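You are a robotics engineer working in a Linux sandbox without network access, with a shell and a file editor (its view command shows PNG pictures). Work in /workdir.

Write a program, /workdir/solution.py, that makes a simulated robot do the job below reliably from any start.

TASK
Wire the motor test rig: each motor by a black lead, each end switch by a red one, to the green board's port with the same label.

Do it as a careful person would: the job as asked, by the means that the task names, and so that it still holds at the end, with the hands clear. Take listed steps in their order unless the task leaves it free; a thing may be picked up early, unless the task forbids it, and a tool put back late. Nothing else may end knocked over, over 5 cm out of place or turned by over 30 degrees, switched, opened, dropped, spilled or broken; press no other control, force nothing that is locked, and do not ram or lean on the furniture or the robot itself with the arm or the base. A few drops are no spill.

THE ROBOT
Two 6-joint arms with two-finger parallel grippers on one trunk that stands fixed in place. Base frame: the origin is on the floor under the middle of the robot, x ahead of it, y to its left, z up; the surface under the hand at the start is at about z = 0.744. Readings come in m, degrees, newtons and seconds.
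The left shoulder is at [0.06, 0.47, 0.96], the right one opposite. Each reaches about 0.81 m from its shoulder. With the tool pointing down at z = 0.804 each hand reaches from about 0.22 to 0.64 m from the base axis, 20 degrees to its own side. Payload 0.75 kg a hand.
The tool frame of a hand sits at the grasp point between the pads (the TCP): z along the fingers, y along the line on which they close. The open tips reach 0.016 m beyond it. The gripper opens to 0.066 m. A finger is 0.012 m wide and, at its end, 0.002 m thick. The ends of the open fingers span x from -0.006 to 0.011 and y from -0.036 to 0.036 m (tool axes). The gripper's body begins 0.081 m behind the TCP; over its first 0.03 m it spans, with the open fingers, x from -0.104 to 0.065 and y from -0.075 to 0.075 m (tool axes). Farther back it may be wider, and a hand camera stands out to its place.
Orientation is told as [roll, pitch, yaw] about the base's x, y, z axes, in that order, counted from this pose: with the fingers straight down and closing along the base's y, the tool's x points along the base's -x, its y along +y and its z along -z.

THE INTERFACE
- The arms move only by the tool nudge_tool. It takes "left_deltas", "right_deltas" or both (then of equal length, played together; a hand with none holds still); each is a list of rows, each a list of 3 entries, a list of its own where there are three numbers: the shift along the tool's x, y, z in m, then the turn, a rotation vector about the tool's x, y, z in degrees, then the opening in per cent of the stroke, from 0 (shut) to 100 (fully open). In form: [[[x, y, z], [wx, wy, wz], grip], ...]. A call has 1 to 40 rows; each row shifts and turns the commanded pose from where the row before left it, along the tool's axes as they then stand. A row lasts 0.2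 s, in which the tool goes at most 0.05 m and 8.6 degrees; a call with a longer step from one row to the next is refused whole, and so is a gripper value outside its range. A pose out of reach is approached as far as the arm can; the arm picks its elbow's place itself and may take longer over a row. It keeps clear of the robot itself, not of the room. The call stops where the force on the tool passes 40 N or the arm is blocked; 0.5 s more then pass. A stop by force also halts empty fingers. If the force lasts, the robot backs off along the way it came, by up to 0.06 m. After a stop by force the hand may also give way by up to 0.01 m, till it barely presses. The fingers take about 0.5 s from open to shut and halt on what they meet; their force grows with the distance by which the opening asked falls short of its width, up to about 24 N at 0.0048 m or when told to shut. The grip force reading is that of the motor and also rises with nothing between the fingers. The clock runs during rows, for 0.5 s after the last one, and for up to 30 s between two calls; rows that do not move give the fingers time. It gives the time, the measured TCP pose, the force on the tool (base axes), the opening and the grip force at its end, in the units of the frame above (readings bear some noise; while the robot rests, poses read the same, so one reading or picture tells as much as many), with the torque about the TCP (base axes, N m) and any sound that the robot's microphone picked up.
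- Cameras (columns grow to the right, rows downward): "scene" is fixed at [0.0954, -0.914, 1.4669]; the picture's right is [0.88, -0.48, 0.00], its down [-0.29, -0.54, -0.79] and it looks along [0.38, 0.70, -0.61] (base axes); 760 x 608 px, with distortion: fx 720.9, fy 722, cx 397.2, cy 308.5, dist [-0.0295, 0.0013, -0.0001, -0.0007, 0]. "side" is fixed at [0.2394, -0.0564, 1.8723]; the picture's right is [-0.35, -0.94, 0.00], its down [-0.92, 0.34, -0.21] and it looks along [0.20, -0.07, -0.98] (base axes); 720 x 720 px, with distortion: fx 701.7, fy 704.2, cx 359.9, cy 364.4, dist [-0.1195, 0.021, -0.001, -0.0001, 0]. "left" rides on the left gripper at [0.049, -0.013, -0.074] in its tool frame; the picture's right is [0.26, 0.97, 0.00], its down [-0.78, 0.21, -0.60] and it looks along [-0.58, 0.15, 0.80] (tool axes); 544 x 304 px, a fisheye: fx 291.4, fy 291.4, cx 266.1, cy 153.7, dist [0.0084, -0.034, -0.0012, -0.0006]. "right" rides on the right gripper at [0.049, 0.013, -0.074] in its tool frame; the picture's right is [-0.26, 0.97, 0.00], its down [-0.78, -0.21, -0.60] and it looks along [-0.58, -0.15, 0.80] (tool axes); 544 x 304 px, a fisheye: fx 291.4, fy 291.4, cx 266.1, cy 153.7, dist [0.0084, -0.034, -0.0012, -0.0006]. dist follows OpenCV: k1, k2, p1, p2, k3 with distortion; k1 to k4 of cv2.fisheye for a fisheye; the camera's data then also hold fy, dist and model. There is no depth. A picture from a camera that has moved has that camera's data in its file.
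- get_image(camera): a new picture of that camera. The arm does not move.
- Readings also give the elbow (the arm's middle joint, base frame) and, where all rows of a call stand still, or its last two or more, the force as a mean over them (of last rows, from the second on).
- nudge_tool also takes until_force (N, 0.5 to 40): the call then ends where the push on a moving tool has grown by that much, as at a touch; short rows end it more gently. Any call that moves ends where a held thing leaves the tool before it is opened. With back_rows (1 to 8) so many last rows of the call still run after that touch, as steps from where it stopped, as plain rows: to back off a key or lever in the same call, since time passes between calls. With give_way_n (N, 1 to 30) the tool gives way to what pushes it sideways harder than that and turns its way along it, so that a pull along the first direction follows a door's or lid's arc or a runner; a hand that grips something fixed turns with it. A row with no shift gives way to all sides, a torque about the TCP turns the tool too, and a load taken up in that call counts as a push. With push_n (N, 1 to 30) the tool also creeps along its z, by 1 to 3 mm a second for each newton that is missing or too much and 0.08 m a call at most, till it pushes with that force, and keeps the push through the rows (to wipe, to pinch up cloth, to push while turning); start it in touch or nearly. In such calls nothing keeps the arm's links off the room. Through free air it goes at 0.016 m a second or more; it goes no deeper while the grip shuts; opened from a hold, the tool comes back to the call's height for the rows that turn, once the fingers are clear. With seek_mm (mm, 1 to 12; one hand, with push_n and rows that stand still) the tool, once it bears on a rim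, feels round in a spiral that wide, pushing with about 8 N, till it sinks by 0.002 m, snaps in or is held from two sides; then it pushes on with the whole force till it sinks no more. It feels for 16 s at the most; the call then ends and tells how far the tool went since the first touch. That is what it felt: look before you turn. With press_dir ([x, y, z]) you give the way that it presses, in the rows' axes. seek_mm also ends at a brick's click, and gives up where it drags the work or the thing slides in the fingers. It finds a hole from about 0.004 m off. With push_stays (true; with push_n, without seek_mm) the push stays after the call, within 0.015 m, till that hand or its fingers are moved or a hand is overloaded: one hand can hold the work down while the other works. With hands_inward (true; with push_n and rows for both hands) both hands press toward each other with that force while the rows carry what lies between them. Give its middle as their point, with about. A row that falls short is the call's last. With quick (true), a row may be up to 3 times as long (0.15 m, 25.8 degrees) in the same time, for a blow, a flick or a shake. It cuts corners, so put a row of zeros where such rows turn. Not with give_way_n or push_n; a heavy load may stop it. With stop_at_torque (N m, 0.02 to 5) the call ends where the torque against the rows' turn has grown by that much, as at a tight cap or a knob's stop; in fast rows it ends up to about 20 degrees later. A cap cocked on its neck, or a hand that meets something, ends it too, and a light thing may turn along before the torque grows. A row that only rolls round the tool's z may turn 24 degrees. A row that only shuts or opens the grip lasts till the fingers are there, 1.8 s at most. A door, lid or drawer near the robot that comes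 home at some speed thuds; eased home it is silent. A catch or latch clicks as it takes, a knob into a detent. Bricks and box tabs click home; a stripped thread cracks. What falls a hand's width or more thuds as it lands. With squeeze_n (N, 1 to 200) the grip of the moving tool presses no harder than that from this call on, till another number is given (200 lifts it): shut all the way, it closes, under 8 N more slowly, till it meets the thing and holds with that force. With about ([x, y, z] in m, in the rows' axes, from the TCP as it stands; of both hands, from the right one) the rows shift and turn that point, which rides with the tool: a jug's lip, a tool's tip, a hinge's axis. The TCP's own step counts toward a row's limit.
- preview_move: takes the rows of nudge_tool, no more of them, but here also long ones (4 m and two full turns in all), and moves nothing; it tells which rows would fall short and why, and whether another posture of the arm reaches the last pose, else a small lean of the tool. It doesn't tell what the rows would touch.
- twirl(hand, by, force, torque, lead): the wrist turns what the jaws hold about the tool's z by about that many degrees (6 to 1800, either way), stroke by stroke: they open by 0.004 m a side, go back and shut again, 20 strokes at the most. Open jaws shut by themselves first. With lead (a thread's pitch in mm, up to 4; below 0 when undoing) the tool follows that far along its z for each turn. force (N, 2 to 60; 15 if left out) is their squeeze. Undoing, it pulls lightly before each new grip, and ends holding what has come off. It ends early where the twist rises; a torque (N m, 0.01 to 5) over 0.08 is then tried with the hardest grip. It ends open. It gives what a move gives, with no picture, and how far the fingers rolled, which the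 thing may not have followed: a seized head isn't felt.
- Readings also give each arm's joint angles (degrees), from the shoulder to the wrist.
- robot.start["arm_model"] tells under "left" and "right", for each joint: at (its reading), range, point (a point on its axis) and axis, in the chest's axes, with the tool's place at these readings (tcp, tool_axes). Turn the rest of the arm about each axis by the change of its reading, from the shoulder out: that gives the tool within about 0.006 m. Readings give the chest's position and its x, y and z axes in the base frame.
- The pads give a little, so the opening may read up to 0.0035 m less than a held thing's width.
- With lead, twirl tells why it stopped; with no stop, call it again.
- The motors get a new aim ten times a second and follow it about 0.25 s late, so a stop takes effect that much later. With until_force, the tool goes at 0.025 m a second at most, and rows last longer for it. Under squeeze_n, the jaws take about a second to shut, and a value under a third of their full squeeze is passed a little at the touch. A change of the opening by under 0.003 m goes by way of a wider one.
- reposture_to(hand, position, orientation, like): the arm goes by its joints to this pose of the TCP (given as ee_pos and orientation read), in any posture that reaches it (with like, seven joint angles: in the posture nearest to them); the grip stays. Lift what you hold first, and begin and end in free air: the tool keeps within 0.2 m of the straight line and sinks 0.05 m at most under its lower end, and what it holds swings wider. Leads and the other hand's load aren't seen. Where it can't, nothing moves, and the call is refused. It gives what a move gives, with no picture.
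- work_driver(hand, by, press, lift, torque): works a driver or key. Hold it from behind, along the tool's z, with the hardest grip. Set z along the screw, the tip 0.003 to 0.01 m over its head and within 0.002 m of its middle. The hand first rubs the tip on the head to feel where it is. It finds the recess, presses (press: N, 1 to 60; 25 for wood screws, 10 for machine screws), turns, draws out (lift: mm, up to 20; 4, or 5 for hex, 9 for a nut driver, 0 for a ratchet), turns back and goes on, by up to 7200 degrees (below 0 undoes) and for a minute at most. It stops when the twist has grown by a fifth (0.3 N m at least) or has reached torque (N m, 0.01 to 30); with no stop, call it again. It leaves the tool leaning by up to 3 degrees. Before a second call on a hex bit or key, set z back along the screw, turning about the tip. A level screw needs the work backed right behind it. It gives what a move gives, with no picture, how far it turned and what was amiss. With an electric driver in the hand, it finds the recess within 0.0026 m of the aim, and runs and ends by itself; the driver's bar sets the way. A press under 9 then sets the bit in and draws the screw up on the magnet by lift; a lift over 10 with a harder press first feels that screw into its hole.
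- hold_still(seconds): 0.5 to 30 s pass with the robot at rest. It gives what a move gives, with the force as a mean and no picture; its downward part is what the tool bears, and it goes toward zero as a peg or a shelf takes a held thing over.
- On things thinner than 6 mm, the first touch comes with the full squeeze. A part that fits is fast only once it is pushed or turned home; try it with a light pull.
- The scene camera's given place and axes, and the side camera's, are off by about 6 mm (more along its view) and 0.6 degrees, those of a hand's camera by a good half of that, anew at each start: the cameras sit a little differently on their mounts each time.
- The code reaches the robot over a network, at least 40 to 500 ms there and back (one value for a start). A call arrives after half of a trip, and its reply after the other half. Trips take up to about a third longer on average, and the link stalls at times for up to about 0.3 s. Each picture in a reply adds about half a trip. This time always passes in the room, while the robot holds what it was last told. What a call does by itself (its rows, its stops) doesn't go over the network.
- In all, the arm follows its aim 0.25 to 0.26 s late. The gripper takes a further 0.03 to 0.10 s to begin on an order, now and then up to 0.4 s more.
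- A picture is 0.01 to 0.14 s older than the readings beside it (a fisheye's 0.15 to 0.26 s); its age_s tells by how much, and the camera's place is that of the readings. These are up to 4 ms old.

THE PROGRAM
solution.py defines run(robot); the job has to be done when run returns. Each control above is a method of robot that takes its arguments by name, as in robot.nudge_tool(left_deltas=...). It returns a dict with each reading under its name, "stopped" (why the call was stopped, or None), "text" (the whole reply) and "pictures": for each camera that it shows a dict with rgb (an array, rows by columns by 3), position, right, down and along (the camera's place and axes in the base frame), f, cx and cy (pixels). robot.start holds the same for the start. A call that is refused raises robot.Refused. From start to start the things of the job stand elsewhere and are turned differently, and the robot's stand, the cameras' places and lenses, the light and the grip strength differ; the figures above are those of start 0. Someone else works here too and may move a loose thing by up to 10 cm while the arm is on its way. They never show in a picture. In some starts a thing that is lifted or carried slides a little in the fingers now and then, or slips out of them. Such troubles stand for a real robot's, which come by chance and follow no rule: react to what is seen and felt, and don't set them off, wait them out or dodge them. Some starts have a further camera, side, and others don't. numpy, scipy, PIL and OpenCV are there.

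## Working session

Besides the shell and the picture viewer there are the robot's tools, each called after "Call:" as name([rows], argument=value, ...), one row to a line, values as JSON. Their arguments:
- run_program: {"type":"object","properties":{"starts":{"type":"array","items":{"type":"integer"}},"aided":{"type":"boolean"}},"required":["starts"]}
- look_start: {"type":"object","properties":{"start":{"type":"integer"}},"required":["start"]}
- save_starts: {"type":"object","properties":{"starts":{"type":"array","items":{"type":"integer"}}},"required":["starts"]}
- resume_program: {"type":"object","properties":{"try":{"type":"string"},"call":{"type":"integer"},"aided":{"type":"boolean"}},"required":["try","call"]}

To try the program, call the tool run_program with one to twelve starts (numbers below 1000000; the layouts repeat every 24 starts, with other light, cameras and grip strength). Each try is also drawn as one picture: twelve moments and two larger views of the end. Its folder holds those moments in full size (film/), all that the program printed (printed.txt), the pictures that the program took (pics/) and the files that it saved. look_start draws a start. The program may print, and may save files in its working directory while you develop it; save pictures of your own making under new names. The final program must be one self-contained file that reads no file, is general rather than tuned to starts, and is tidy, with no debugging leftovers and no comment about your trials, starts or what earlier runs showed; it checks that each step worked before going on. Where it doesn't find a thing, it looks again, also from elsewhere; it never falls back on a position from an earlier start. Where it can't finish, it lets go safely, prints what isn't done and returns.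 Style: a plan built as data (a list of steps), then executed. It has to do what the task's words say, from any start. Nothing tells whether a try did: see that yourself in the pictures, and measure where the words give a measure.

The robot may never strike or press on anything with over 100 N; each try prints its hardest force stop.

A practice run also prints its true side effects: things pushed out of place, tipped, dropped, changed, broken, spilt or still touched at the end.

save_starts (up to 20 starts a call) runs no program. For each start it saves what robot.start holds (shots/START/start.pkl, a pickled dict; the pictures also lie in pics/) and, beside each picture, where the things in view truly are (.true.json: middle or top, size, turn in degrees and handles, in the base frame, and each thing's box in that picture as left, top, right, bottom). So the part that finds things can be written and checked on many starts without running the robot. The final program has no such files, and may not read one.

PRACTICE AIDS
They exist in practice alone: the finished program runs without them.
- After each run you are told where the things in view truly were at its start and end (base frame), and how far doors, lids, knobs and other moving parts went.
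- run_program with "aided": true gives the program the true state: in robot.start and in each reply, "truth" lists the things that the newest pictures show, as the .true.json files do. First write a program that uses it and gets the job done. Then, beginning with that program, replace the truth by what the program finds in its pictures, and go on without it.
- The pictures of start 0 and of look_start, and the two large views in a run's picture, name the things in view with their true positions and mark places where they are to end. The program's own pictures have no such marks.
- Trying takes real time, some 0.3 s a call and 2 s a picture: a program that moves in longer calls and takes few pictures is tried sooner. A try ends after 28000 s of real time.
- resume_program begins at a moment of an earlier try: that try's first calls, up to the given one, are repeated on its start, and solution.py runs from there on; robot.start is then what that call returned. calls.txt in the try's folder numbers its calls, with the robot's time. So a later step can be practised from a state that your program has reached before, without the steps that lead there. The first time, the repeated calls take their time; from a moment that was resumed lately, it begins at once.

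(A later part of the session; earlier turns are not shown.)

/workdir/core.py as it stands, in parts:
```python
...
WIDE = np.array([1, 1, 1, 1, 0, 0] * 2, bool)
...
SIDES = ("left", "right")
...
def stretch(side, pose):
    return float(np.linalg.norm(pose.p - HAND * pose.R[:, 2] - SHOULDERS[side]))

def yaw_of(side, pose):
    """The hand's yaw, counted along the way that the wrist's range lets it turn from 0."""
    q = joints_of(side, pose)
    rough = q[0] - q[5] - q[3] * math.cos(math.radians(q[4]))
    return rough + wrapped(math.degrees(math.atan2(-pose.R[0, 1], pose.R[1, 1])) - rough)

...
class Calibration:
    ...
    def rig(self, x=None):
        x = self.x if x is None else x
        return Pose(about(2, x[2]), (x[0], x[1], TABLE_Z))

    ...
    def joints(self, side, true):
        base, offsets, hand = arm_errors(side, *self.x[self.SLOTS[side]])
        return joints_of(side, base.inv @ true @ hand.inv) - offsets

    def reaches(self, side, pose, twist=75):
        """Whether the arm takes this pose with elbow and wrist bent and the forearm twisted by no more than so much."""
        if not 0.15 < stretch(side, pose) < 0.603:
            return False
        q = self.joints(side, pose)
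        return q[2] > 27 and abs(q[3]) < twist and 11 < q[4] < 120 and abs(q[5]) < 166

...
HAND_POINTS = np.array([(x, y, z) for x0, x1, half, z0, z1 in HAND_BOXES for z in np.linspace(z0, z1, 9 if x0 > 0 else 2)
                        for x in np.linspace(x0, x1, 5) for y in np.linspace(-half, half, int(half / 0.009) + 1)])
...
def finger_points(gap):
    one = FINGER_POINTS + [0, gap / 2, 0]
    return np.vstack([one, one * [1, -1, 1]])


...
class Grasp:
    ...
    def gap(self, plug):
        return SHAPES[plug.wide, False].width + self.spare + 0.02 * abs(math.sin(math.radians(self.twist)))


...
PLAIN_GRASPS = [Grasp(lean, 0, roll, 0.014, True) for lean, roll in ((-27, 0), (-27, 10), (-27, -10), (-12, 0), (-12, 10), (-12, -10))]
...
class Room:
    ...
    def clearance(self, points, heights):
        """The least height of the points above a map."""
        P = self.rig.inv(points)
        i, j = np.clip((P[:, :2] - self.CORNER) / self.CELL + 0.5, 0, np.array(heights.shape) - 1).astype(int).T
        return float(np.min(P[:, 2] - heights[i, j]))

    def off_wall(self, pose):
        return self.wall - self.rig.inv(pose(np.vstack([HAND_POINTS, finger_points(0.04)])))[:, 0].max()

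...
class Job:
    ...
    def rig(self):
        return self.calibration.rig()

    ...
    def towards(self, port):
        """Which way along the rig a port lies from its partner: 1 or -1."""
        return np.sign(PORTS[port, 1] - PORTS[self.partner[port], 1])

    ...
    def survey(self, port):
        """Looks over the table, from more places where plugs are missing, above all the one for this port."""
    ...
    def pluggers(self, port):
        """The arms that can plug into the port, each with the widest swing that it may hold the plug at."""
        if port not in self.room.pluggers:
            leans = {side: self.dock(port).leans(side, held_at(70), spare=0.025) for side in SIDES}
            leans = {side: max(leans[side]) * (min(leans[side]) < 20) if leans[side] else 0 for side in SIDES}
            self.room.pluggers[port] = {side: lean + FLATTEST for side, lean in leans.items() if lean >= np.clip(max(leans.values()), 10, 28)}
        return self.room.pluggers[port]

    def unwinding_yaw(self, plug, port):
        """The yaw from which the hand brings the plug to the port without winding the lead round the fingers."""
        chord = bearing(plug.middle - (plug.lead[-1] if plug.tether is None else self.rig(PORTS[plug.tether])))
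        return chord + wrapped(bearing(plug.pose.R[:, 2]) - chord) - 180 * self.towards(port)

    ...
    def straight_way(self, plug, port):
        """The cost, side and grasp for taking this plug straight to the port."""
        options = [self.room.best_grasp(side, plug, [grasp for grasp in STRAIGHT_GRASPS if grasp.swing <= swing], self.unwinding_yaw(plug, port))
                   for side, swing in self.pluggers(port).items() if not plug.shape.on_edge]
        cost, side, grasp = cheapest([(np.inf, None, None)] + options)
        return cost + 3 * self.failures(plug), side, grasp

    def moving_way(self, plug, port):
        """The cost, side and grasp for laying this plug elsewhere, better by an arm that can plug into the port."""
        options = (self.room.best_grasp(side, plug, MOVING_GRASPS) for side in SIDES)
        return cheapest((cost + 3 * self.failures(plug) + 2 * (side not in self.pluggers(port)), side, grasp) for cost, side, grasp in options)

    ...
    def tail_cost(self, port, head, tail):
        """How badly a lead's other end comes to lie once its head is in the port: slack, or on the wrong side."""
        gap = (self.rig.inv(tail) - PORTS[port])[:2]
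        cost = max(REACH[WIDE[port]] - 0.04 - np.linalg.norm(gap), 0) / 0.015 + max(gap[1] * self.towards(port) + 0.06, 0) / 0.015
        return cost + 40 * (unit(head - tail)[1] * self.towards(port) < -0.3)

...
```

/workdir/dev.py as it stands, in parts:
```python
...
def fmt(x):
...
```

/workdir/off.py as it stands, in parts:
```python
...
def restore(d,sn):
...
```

View /workdir/v/a.png

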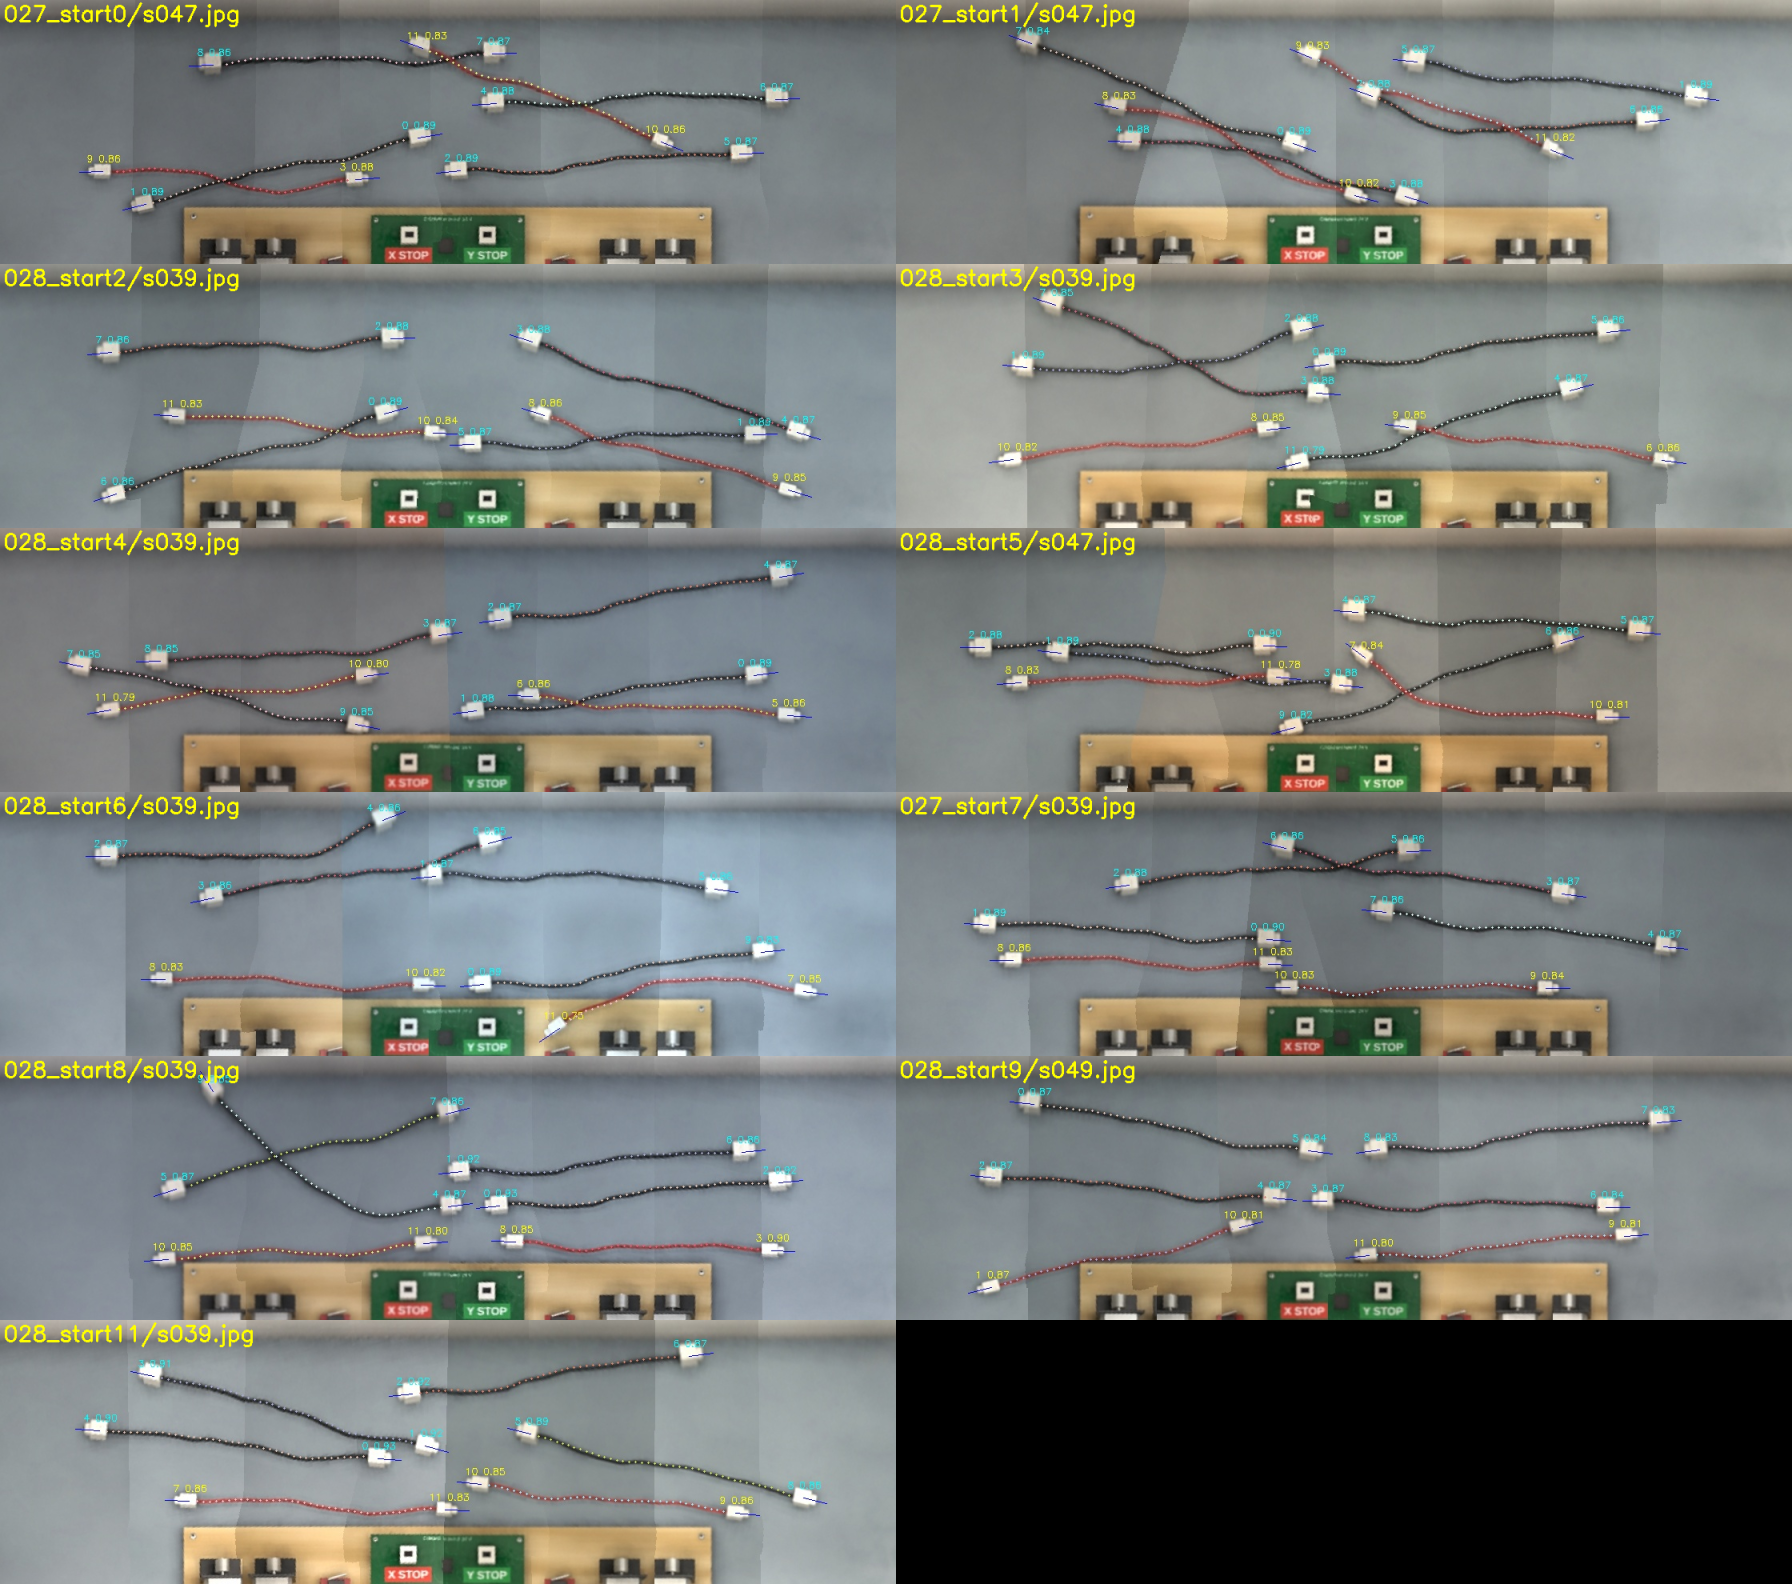

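View /workdir/v/b.png

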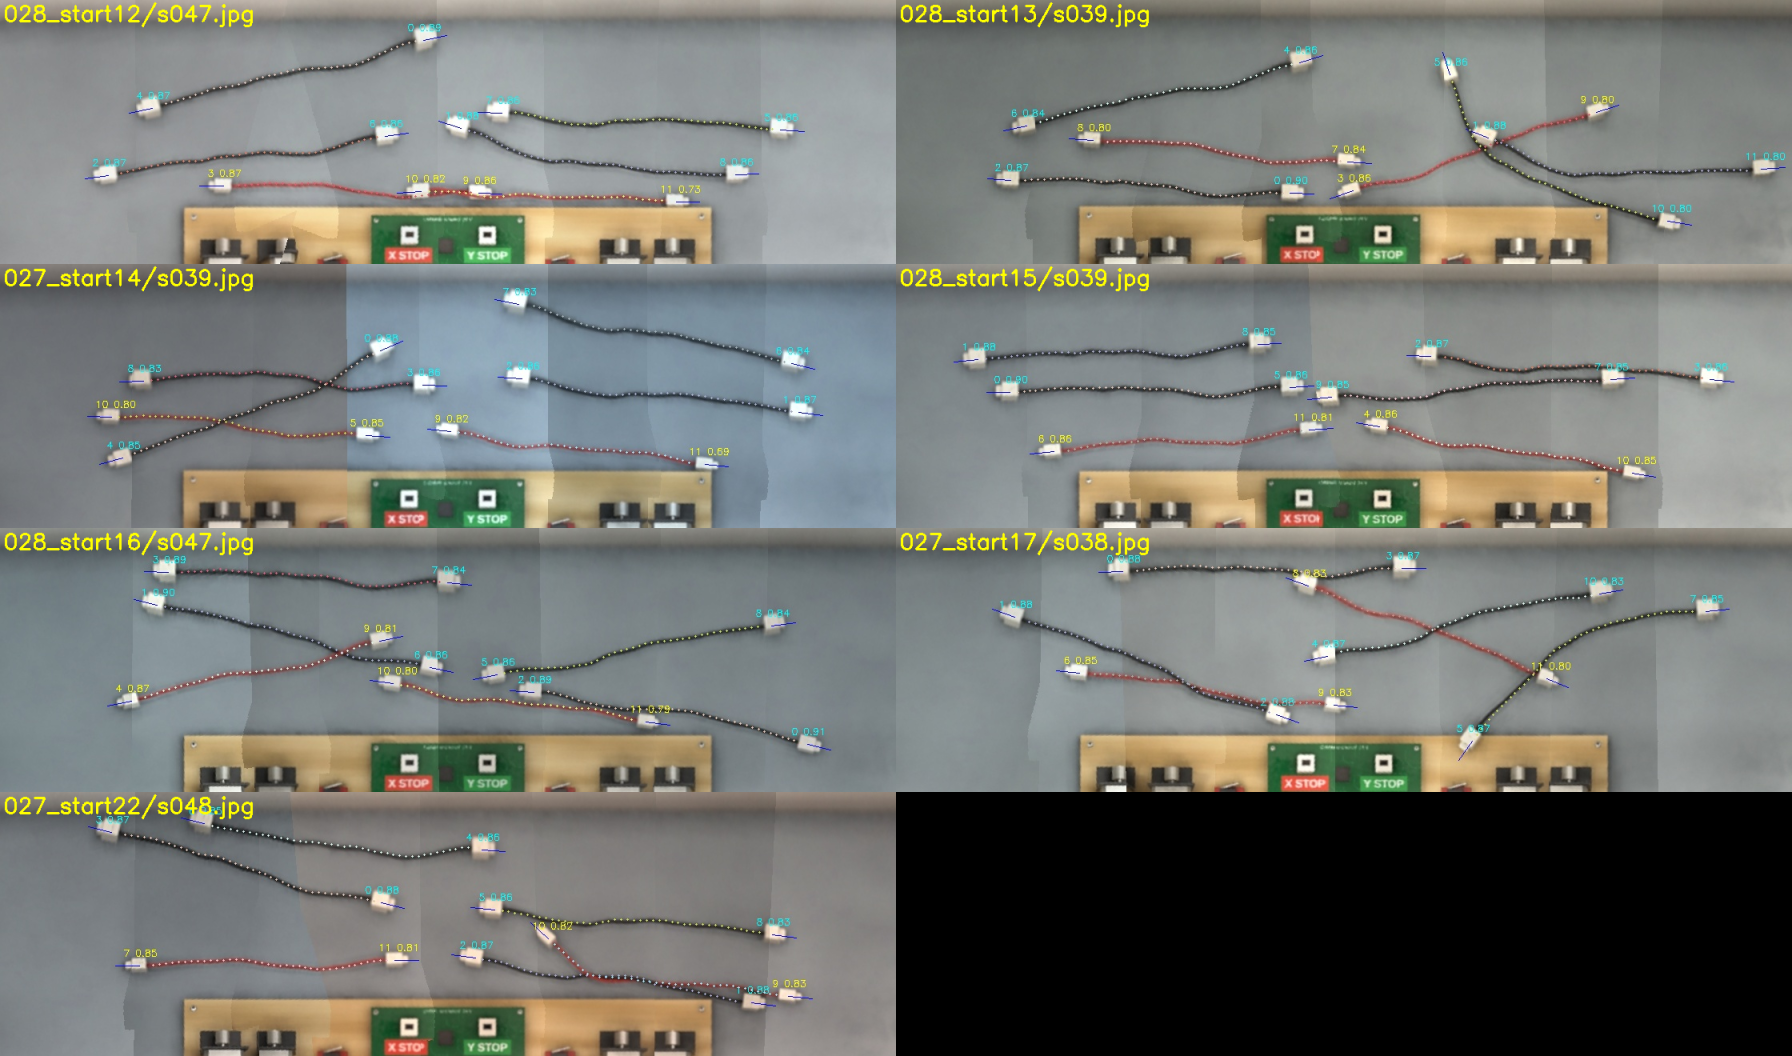

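```bash
cd /workdir; cat > t22.py <<'E'
import sys,off,dev,core,numpy as np
from core import *
from dev import fmt
def why(job,side,plug,g):
    pose=g.pose(plug); q=job.calibration.joints(side,pose); R=job.room
    return f"sw{g.swing} str{stretch(side,pose):.3f} q{q[2:].round()} yaw{yaw_of(side,pose):.0f} reach{int(R.reaches(side,pose))} wall{R.off_wall(pose)*1000:.0f} hand{R.clearance(pose(HAND_POINTS),R.far)*1000:.0f} fing{R.clearance(pose(finger_points(g.gap(plug))),R.near)*1000:.1f} wir{R.clearance(pose(HAND_POINTS),R.wiring)*1000:.0f}"
for a in sys.argv[1:]:
    d,sn,port=a.split(':'); port=int(port); job,views=off.restore('runs/'+d,int(sn)); S=off.survey(job,views)
    print('==',a,job.rig.p[:2].round(3),job.pluggers(port))
    plugs=[p for p in S.plugs if p.wide==WIDE[port] and (p.tether==job.partner[port] if job.partner[port] in job.filled else p.tether is None)]
    for p in plugs:
        print(fmt(p),fmt(job.straight_way(p,port)),fmt(job.moving_way(p,port)),'unw%.0f'%job.unwinding_yaw(p,port),'tail%.1f'%job.tail_cost(port,p.middle,p.lead[-1]))
        if p.tether is not None or np.sign(job.rig.R.T[1]@p.pose.R[:,2])==job.towards(port):
            for side in SIDES:
                for g in (PLAIN_GRASPS[0],PLAIN_GRASPS[3]): print('    ',side,why(job,side,p,g))
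E
python3 t22.py 028_start4:153:4 028_start8:91:4 028_start11:109:4 028_start15:105:4 028_start3:390:2 028_start2:401:2 028_start8:125:4 028_start5:47:5 028_start5:563:6
```

```text
== 028_start4:153:4 [0.3 0. ] {'left': 94}
r[ 129.8 -105.5    5.5]h87 (inf,None,None) (5.6,right,Gm90t0c1.8) unw-93 tail0.0
     left sw63 str0.767 q[  0.  17. 110.  33.] yaw-93 reach0 wall120 hand30 fing1.4 wir41
     left sw78 str0.722 q[ 0.  9. 98. 33.] yaw-93 reach0 wall119 hand65 fing2.5 wir76
     right sw63 str0.473 q[78. 42. 34. 98.] yaw-93 reach1 wall120 hand30 fing1.4 wir41
     right sw78 str0.506 q[ 67.  15.  46. 125.] yaw-93 reach1 wall119 hand65 fing2.5 wir76
r[ 106.2 -423.6    5.6]h-93 (inf,None,None) (2,right,Gm90t0c0.0) unw-273 tail40.5
== 028_start8:91:4 [0.3 0. ] {'left': 94}
r[  96.8 -403.7    5.5]h-92 (inf,None,None) (2,right,Gm90t0c0.0) unw-272 tail42.8
r[106.9 -84.4   6.3]h89 (inf,None,None) (2,right,Gm90t0c0.0) unw-91 tail0.0
     left sw63 str0.732 q[  0.  15. 108.  32.] yaw-91 reach0 wall144 hand30 fing1.9 wir41
     left sw78 str0.685 q[ 0.  7. 96. 33.] yaw-91 reach0 wall143 hand65 fing3.0 wir76
     right sw63 str0.467 q[ 79.  38.  31. 103.] yaw-91 reach1 wall144 hand30 fing1.9 wir41
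     right sw78 str0.502 q[ 68.  10.  44. 131.] yaw-91 reach1 wall143 hand65 fing3.0 wir76
== 028_start11:109:4 [0.3 0. ] {'left': 94}
r[134.1 -41.5   5.6]h84 (inf,None,None) (2.5,right,Gm70t0c0.5) unw-96 tail0.0
     left sw63 str0.704 q[ -0.  19. 105.  39.] yaw-96 reach0 wall120 hand30 fing1.3 wir41
     left sw78 str0.661 q[-0. 10. 94. 40.] yaw-96 reach0 wall118 hand41 fing2.4 wir75
     right sw63 str0.510 q[ 65.  29.  35. 115.] yaw-96 reach1 wall120 hand30 fing1.3 wir41
     right sw78 str0.550 q[ 50.   7.  53. 136.] yaw-96 reach1 wall118 hand41 fing2.4 wir75
r[  98.4 -359.     5.6]h-94 (inf,None,None) (2,right,Gm90t0c0.0) unw-274 tail43.9
== 028_start15:105:4 [0.3 0. ] {'left': 94}
r[136.4 -45.2   5.4]h80 (inf,None,None) (1.49,left,Gm110t0c0.5) unw-100 tail0.0
     left sw63 str0.710 q[  0.  19. 106.  43.] yaw-100 reach0 wall118 hand27 fing1.1 wir38
     left sw78 str0.670 q[ 0.  9. 96. 44.] yaw-100 reach0 wall113 hand41 fing2.2 wir73
     right sw63 str0.505 q[ 67.  34.  33. 121.] yaw-100 reach1 wall118 hand27 fing1.1 wir38
     right sw78 str0.547 q[ 52.  11.  52. 144.] yaw-100 reach1 wall113 hand41 fing2.2 wir73
r[  78.2 -359.7    5.5]h-99 (inf,None,None) (2,right,Gm90t0c0.0) unw-279 tail44.0
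== 028_start3:390:2 [ 0.3 -0.1] {'right': 90}
B[227.3  71.    5.2]h-45 (inf,None,None) (3,left,Gm126t0c0.9) unw135 tail0.0
     left sw63 str0.583 q[  31.   -2.   46. -180.] yaw135 reach0 wall57 hand35 fing1.3 wir46
     left sw78 str0.637 q[  -0.   -2.   79. -180.] yaw135 reach0 wall38 hand69 fing2.4 wir80
     right sw63 str0.675 q[  0. -30.  90. -84.] yaw135 reach0 wall57 hand35 fing1.3 wir46
     right sw78 str0.669 q[  0. -15.  88. -89.] yaw135 reach0 wall38 hand69 fing2.4 wir80
== 028_start2:401:2 [ 0.3 -0.1] {'right': 90}
B[224.6  64.5   5.4]h-45 (3.73,right,Gs68t0c2.1) (2.93,right,Gm110t35c2.2) unw135 tail0.0
     left sw63 str0.627 q[ -0.   6.  64. 177.] yaw-225 reach0 wall61 hand36 fing1.5 wir47
     left sw78 str0.681 q[ -0.   5.  80. 178.] yaw-225 reach0 wall41 hand70 fing2.6 wir81
     right sw63 str0.624 q[ -0. -26.  87. -86.] yaw135 reach0 wall61 hand36 fing1.5 wir47
     right sw78 str0.622 q[ -0. -10.  86. -92.] yaw135 reach0 wall41 hand70 fing2.6 wir81
== 028_start8:125:4 [0.3 0. ] {'left': 94}
r[ 134.7 -281.1    6.3]h-95 (inf,None,None) (2,right,Gm90t0c0.0) unw-275 tail49.5
r[135.4  37.2   6.1]h88 (7.7,left,Gs88t0c3.6) (6,left,Gm90t0c0.0) unw-92 tail0.0
     left sw63 str0.639 q[  0.  19. 104.  40.] yaw-92 reach0 wall119 hand15 fing1.3 wir41
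     left sw78 str0.596 q[22.  9. 83. 39.] yaw-92 reach0 wall118 hand65 fing2.4 wir76
     right sw63 str0.568 q[ 41.  20.  44. 130.] yaw-92 reach1 wall119 hand15 fing1.3 wir41
     right sw78 str0.609 q[ -0.   4.  77. 145.] yaw-92 reach0 wall118 hand65 fing2.4 wir76
== 028_start5:47:5 [ 0.4 -0.2] {'right': 94}
r[177.8 -25.8   6. ]h54 (7.01,right,Gs68t-20c5.9) (0,right,Gm90t0c0.0) unw234 tail61.3
r[145.  404.4   5.4]h91 (inf,None,None) (2,left,Gm90t0c0.0) unw271 tail41.2
r[ 104.1 -326.3    5.5]h-90 (0,right,Gs63t0c0.0) (0,right,Gm90t0c0.0) unw90 tail7.5
     left sw63 str1.007 q[  -0.   -7.   63. -152.] yaw90 reach0 wall125 hand27 fing1.0 wir38
     left sw78 str1.055 q[  -0.    1.   78. -156.] yaw90 reach0 wall126 hand52 fing2.1 wir73
     right sw63 str0.407 q[ 96. -43.  44. -54.] yaw90 reach1 wall125 hand27 fing1.0 wir38
     right sw78 str0.406 q[ 96. -22.  37. -78.] yaw90 reach1 wall126 hand52 fing2.1 wir73
r[153.1  84.9   6.5]h-95 (6.64,right,Gs88t0c2.7) (3.24,right,Gm90t0c0.0) unw85 tail0.0
     left sw63 str0.710 q[  -0.  -24.   75. -126.] yaw85 reach0 wall55 hand22 fing0.9 wir33
     left sw78 str0.746 q[  -0.  -11.   85. -132.] yaw85 reach0 wall55 hand57 fing2.0 wir68
     right sw63 str0.659 q[ -0. -19. 111. -48.] yaw85 reach0 wall55 hand22 fing0.9 wir33
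     right sw78 str0.623 q[ -0.  -8. 102. -48.] yaw85 reach0 wall55 hand57 fing2.0 wir68
== 028_start5:563:6 [ 0.4 -0.2] {'left': 94}
B[192.4 101.5   6.1]h-91 (inf,None,None) (2.5,right,Gm70t0c0.5) unw-271 tail53.8
B[190.1 450.2   6.2]h89 (1.79,left,Gs88t0c1.8) (0,left,Gm90t0c0.0) unw-91 tail0.0
     left sw63 str0.614 q[  0.  28. 102.  57.] yaw-91 reach0 wall59 hand27 fing1.4 wir38
     left sw78 str0.583 q[30. 17. 80. 56.] yaw-91 reach1 wall60 hand62 fing2.5 wir73
     right sw63 str0.758 q[ -0.  15.  64. 136.] yaw-91 reach0 wall59 hand27 fing1.4 wir38
     right sw78 str0.799 q[ -0.   4.  76. 142.] yaw-91 reach0 wall60 hand62 fing2.5 wir73
B[235.2 -16.9   6.4]h87 (inf,None,None) (2.5,right,Gm70t0c0.5) unw-93 tail0.0
     left sw63 str0.989 q[  0.  23. 111.  39.] yaw-93 reach0 wall16 hand27 fing1.7 wir38
     left sw78 str0.945 q[  0.  14. 100.  39.] yaw-93 reach0 wall15 hand62 fing2.9 wir73
     right sw63 str0.544 q[52. 31. 54. 86.] yaw-93 reach1 wall16 hand27 fing1.7 wir38
     right sw78 str0.558 q[ 46.  12.  59. 104.] yaw-93 reach1 wall15 hand62 fing2.9 wir73
B[ 210.1 -365.2    6.5]h-95 (inf,None,None) (2,right,Gm90t0c0.0) unw-275 tail40.0
```

```bash
cd /workdir; cat parts/p4_find.py | sed -n '/def slot_lightness/,$p'; for d in runs/028_start*; do echo $d $(grep -E '^   (slot|filled)' $d/log.txt | sed 's/   slot//; s/   filled/=>/' | tr -d '\n' | cut -c1-420); done; sed -n '/^def seek_plug/,$p' parts/p2_models.py
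```

```text
def slot_lightness(view, rig, port):
    """How light a port's slot looks beside its rim, about 1 with a plug in it; None where the view doesn't tell."""
    half = 0.0057 if WIDE[port] else 0.0037
    slot = rig(PORTS[port] + plane_grid(-0.002, 0.0021, -half, half, 0, 0.001).reshape(-1, 3))
    rim = rig(PORTS[port] + [(x, y, 0) for x in (-0.0065, 0.0065) for y in np.linspace(-0.006, 0.006, 7)])
    if angle(view.pose.p - slot[0], UP) > 39 or not view.shows(view.project(np.vstack([slot, rim]))).all():
        return None
    slot, rim = (np.percentile(view.sample(view.project(points)).min(-1), (25, 75)) for points in (slot, rim))
    return slot[1] / rim[1] if rim[0] > 0.7 * rim[1] or slot[1] > 0.8 * rim[1] else None


runs/028_start11 #977 11 0.65=> [0, 1, 2, 3, 4, 5, 6, 7, 8, 9, 10, 11]
runs/028_start12 => [0, 1, 2, 3, 4, 5, 6, 7, 8, 9, 10, 11]
runs/028_start13 #353 4 0.72#355 11 0.63#355 4 0.73#357 11 0.71=> [4, 11]#480 4 0.68=> [4, 11]
runs/028_start15 #853 5 0.24#860 11 0.64#862 3 0.72=> [0, 1, 2, 3, 4, 6, 7, 8, 9, 10, 11]#931 11 0.66#933 3 0.71=> [0, 1, 2, 3, 4, 6, 7, 8, 9, 11]
runs/028_start16
runs/028_start2 => [4, 5, 10, 11]=> [4, 5, 10, 11]
runs/028_start3 #560 11 0.68#562 10 0.75=> [4, 5, 10, 11]#837 11 0.69#839 10 0.75=> [4, 5, 10, 11]
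runs/028_start4 => [2, 4, 5, 7, 10, 11]
runs/028_start5 => [0, 1, 2, 3, 4, 5, 6, 7, 8, 9, 10, 11]
runs/028_start6 #992 0 0.72#997 0 0.66=> [0, 1, 2, 3, 4, 5, 6, 7, 8, 9, 10, 11]
runs/028_start8 #1022 11 0.75=> [0, 1, 2, 3, 4, 5, 6, 7, 8, 9, 10, 11]
runs/028_start9 #739 5 0.70=> [1, 2, 4, 5, 7, 8, 10, 11]#992 4 0.75#994 5 0.75=> [1, 2, 4, 5, 7, 8, 10, 11]
def seek_plug(view, model, guesses, shifts, covariance, reaches, doubt=lambda guess, shifts: 0):
    """The best fit of a plug, begun from the most promising of these poses, each at its best shift."""
    found, fits, middle = [], [], [0, 0, -BODY / 2]
    for guess in guesses:
        scores = edge_scores(view, model, guess, shifts) - doubt(guess, shifts)
        found.append((-scores.max(), guess, guess.shifted(shifts[scores.argmax()])))
    for _, guess, pose in sorted(found, key=lambda entry: entry[0])[:3]:
        fit = Fit([view], model, pose, covariance, reaches, pose(middle))
        fits.append((doubt(guess, fit.pose(middle) - guess(middle)) - fit.score, fit))
    return cheapest(fits)[1]


def plug_in_hand(view, shape, guesses, likely):
    """Seeks the held plug round some guesses in the tool's frame, favouring those near the likely one."""
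    view.blocked = view.rim
    steps = np.arange(-0.006, 0.0061, 0.0006)
    shifts = np.array([(x, 0, z) for x in steps for z in steps]) @ view.tool.R.T
    nose = view.tool.R @ likely.R[:, 2]
    doubt = lambda guess, shifts: 0.04 * np.sum((shifts / 0.006) ** 2, -1) + 0.001 * min(angle(guess.R[:, 2], nose), 20)
    covariance = spread([0.001, 0.0004, 0.001], [1.5, 4, 1.5], view.tool.R)
    return seek_plug(view, shape.shaded, [view.tool @ guess for guess in guesses], shifts, covariance, (3, 2, 2), doubt)


def plug_at_rest(view, shape, guess, within):
    """Seeks a lying plug round a guess: as it was thought to lie, else rolled over or tilted."""
    shifts, middle = plane_grid(-within, within, -within, within, 0, 0.0009).reshape(-1, 3), guess([0, 0, -0.01])
    other, fits = SHAPES[shape.wide, not shape.on_edge], []
    for model, doubt in ((shape, 0), (other, 0.03)):
        guesses = [guess.turned(about(2, a), middle).shifted((model.thick - shape.thick) / 2 * UP) for a in np.arange(-1, 1.1, 0.5) * within * 1300]
        fits.append((seek_plug(view, model, guesses, shifts, spread([0.0015, 0.002, 0.002], [6, 5, 5], guess.R), (6, 4, 3, 2, 2)), doubt))
        if fits[0][0].score > 0.8:
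            break
    if max(fit.score for fit, _ in fits) < 0.65:
        guesses = [guess.turned(guess.R @ about(1, a) @ about(2, b) @ guess.R.T, middle).shifted(0.00015 * max(abs(a), abs(b)) * UP)
                   for a in (-35, -18, 0, 18, 35) for b in (-25, 0, 25)]
        fits += [(seek_plug(view, model, guesses, shifts, spread(0.003, 10), (8, 6, 4, 3, 2, 2)), 0.04) for model in (shape, other)]
    return max(fits, key=lambda entry: entry[0].score - entry[1])[0]
```

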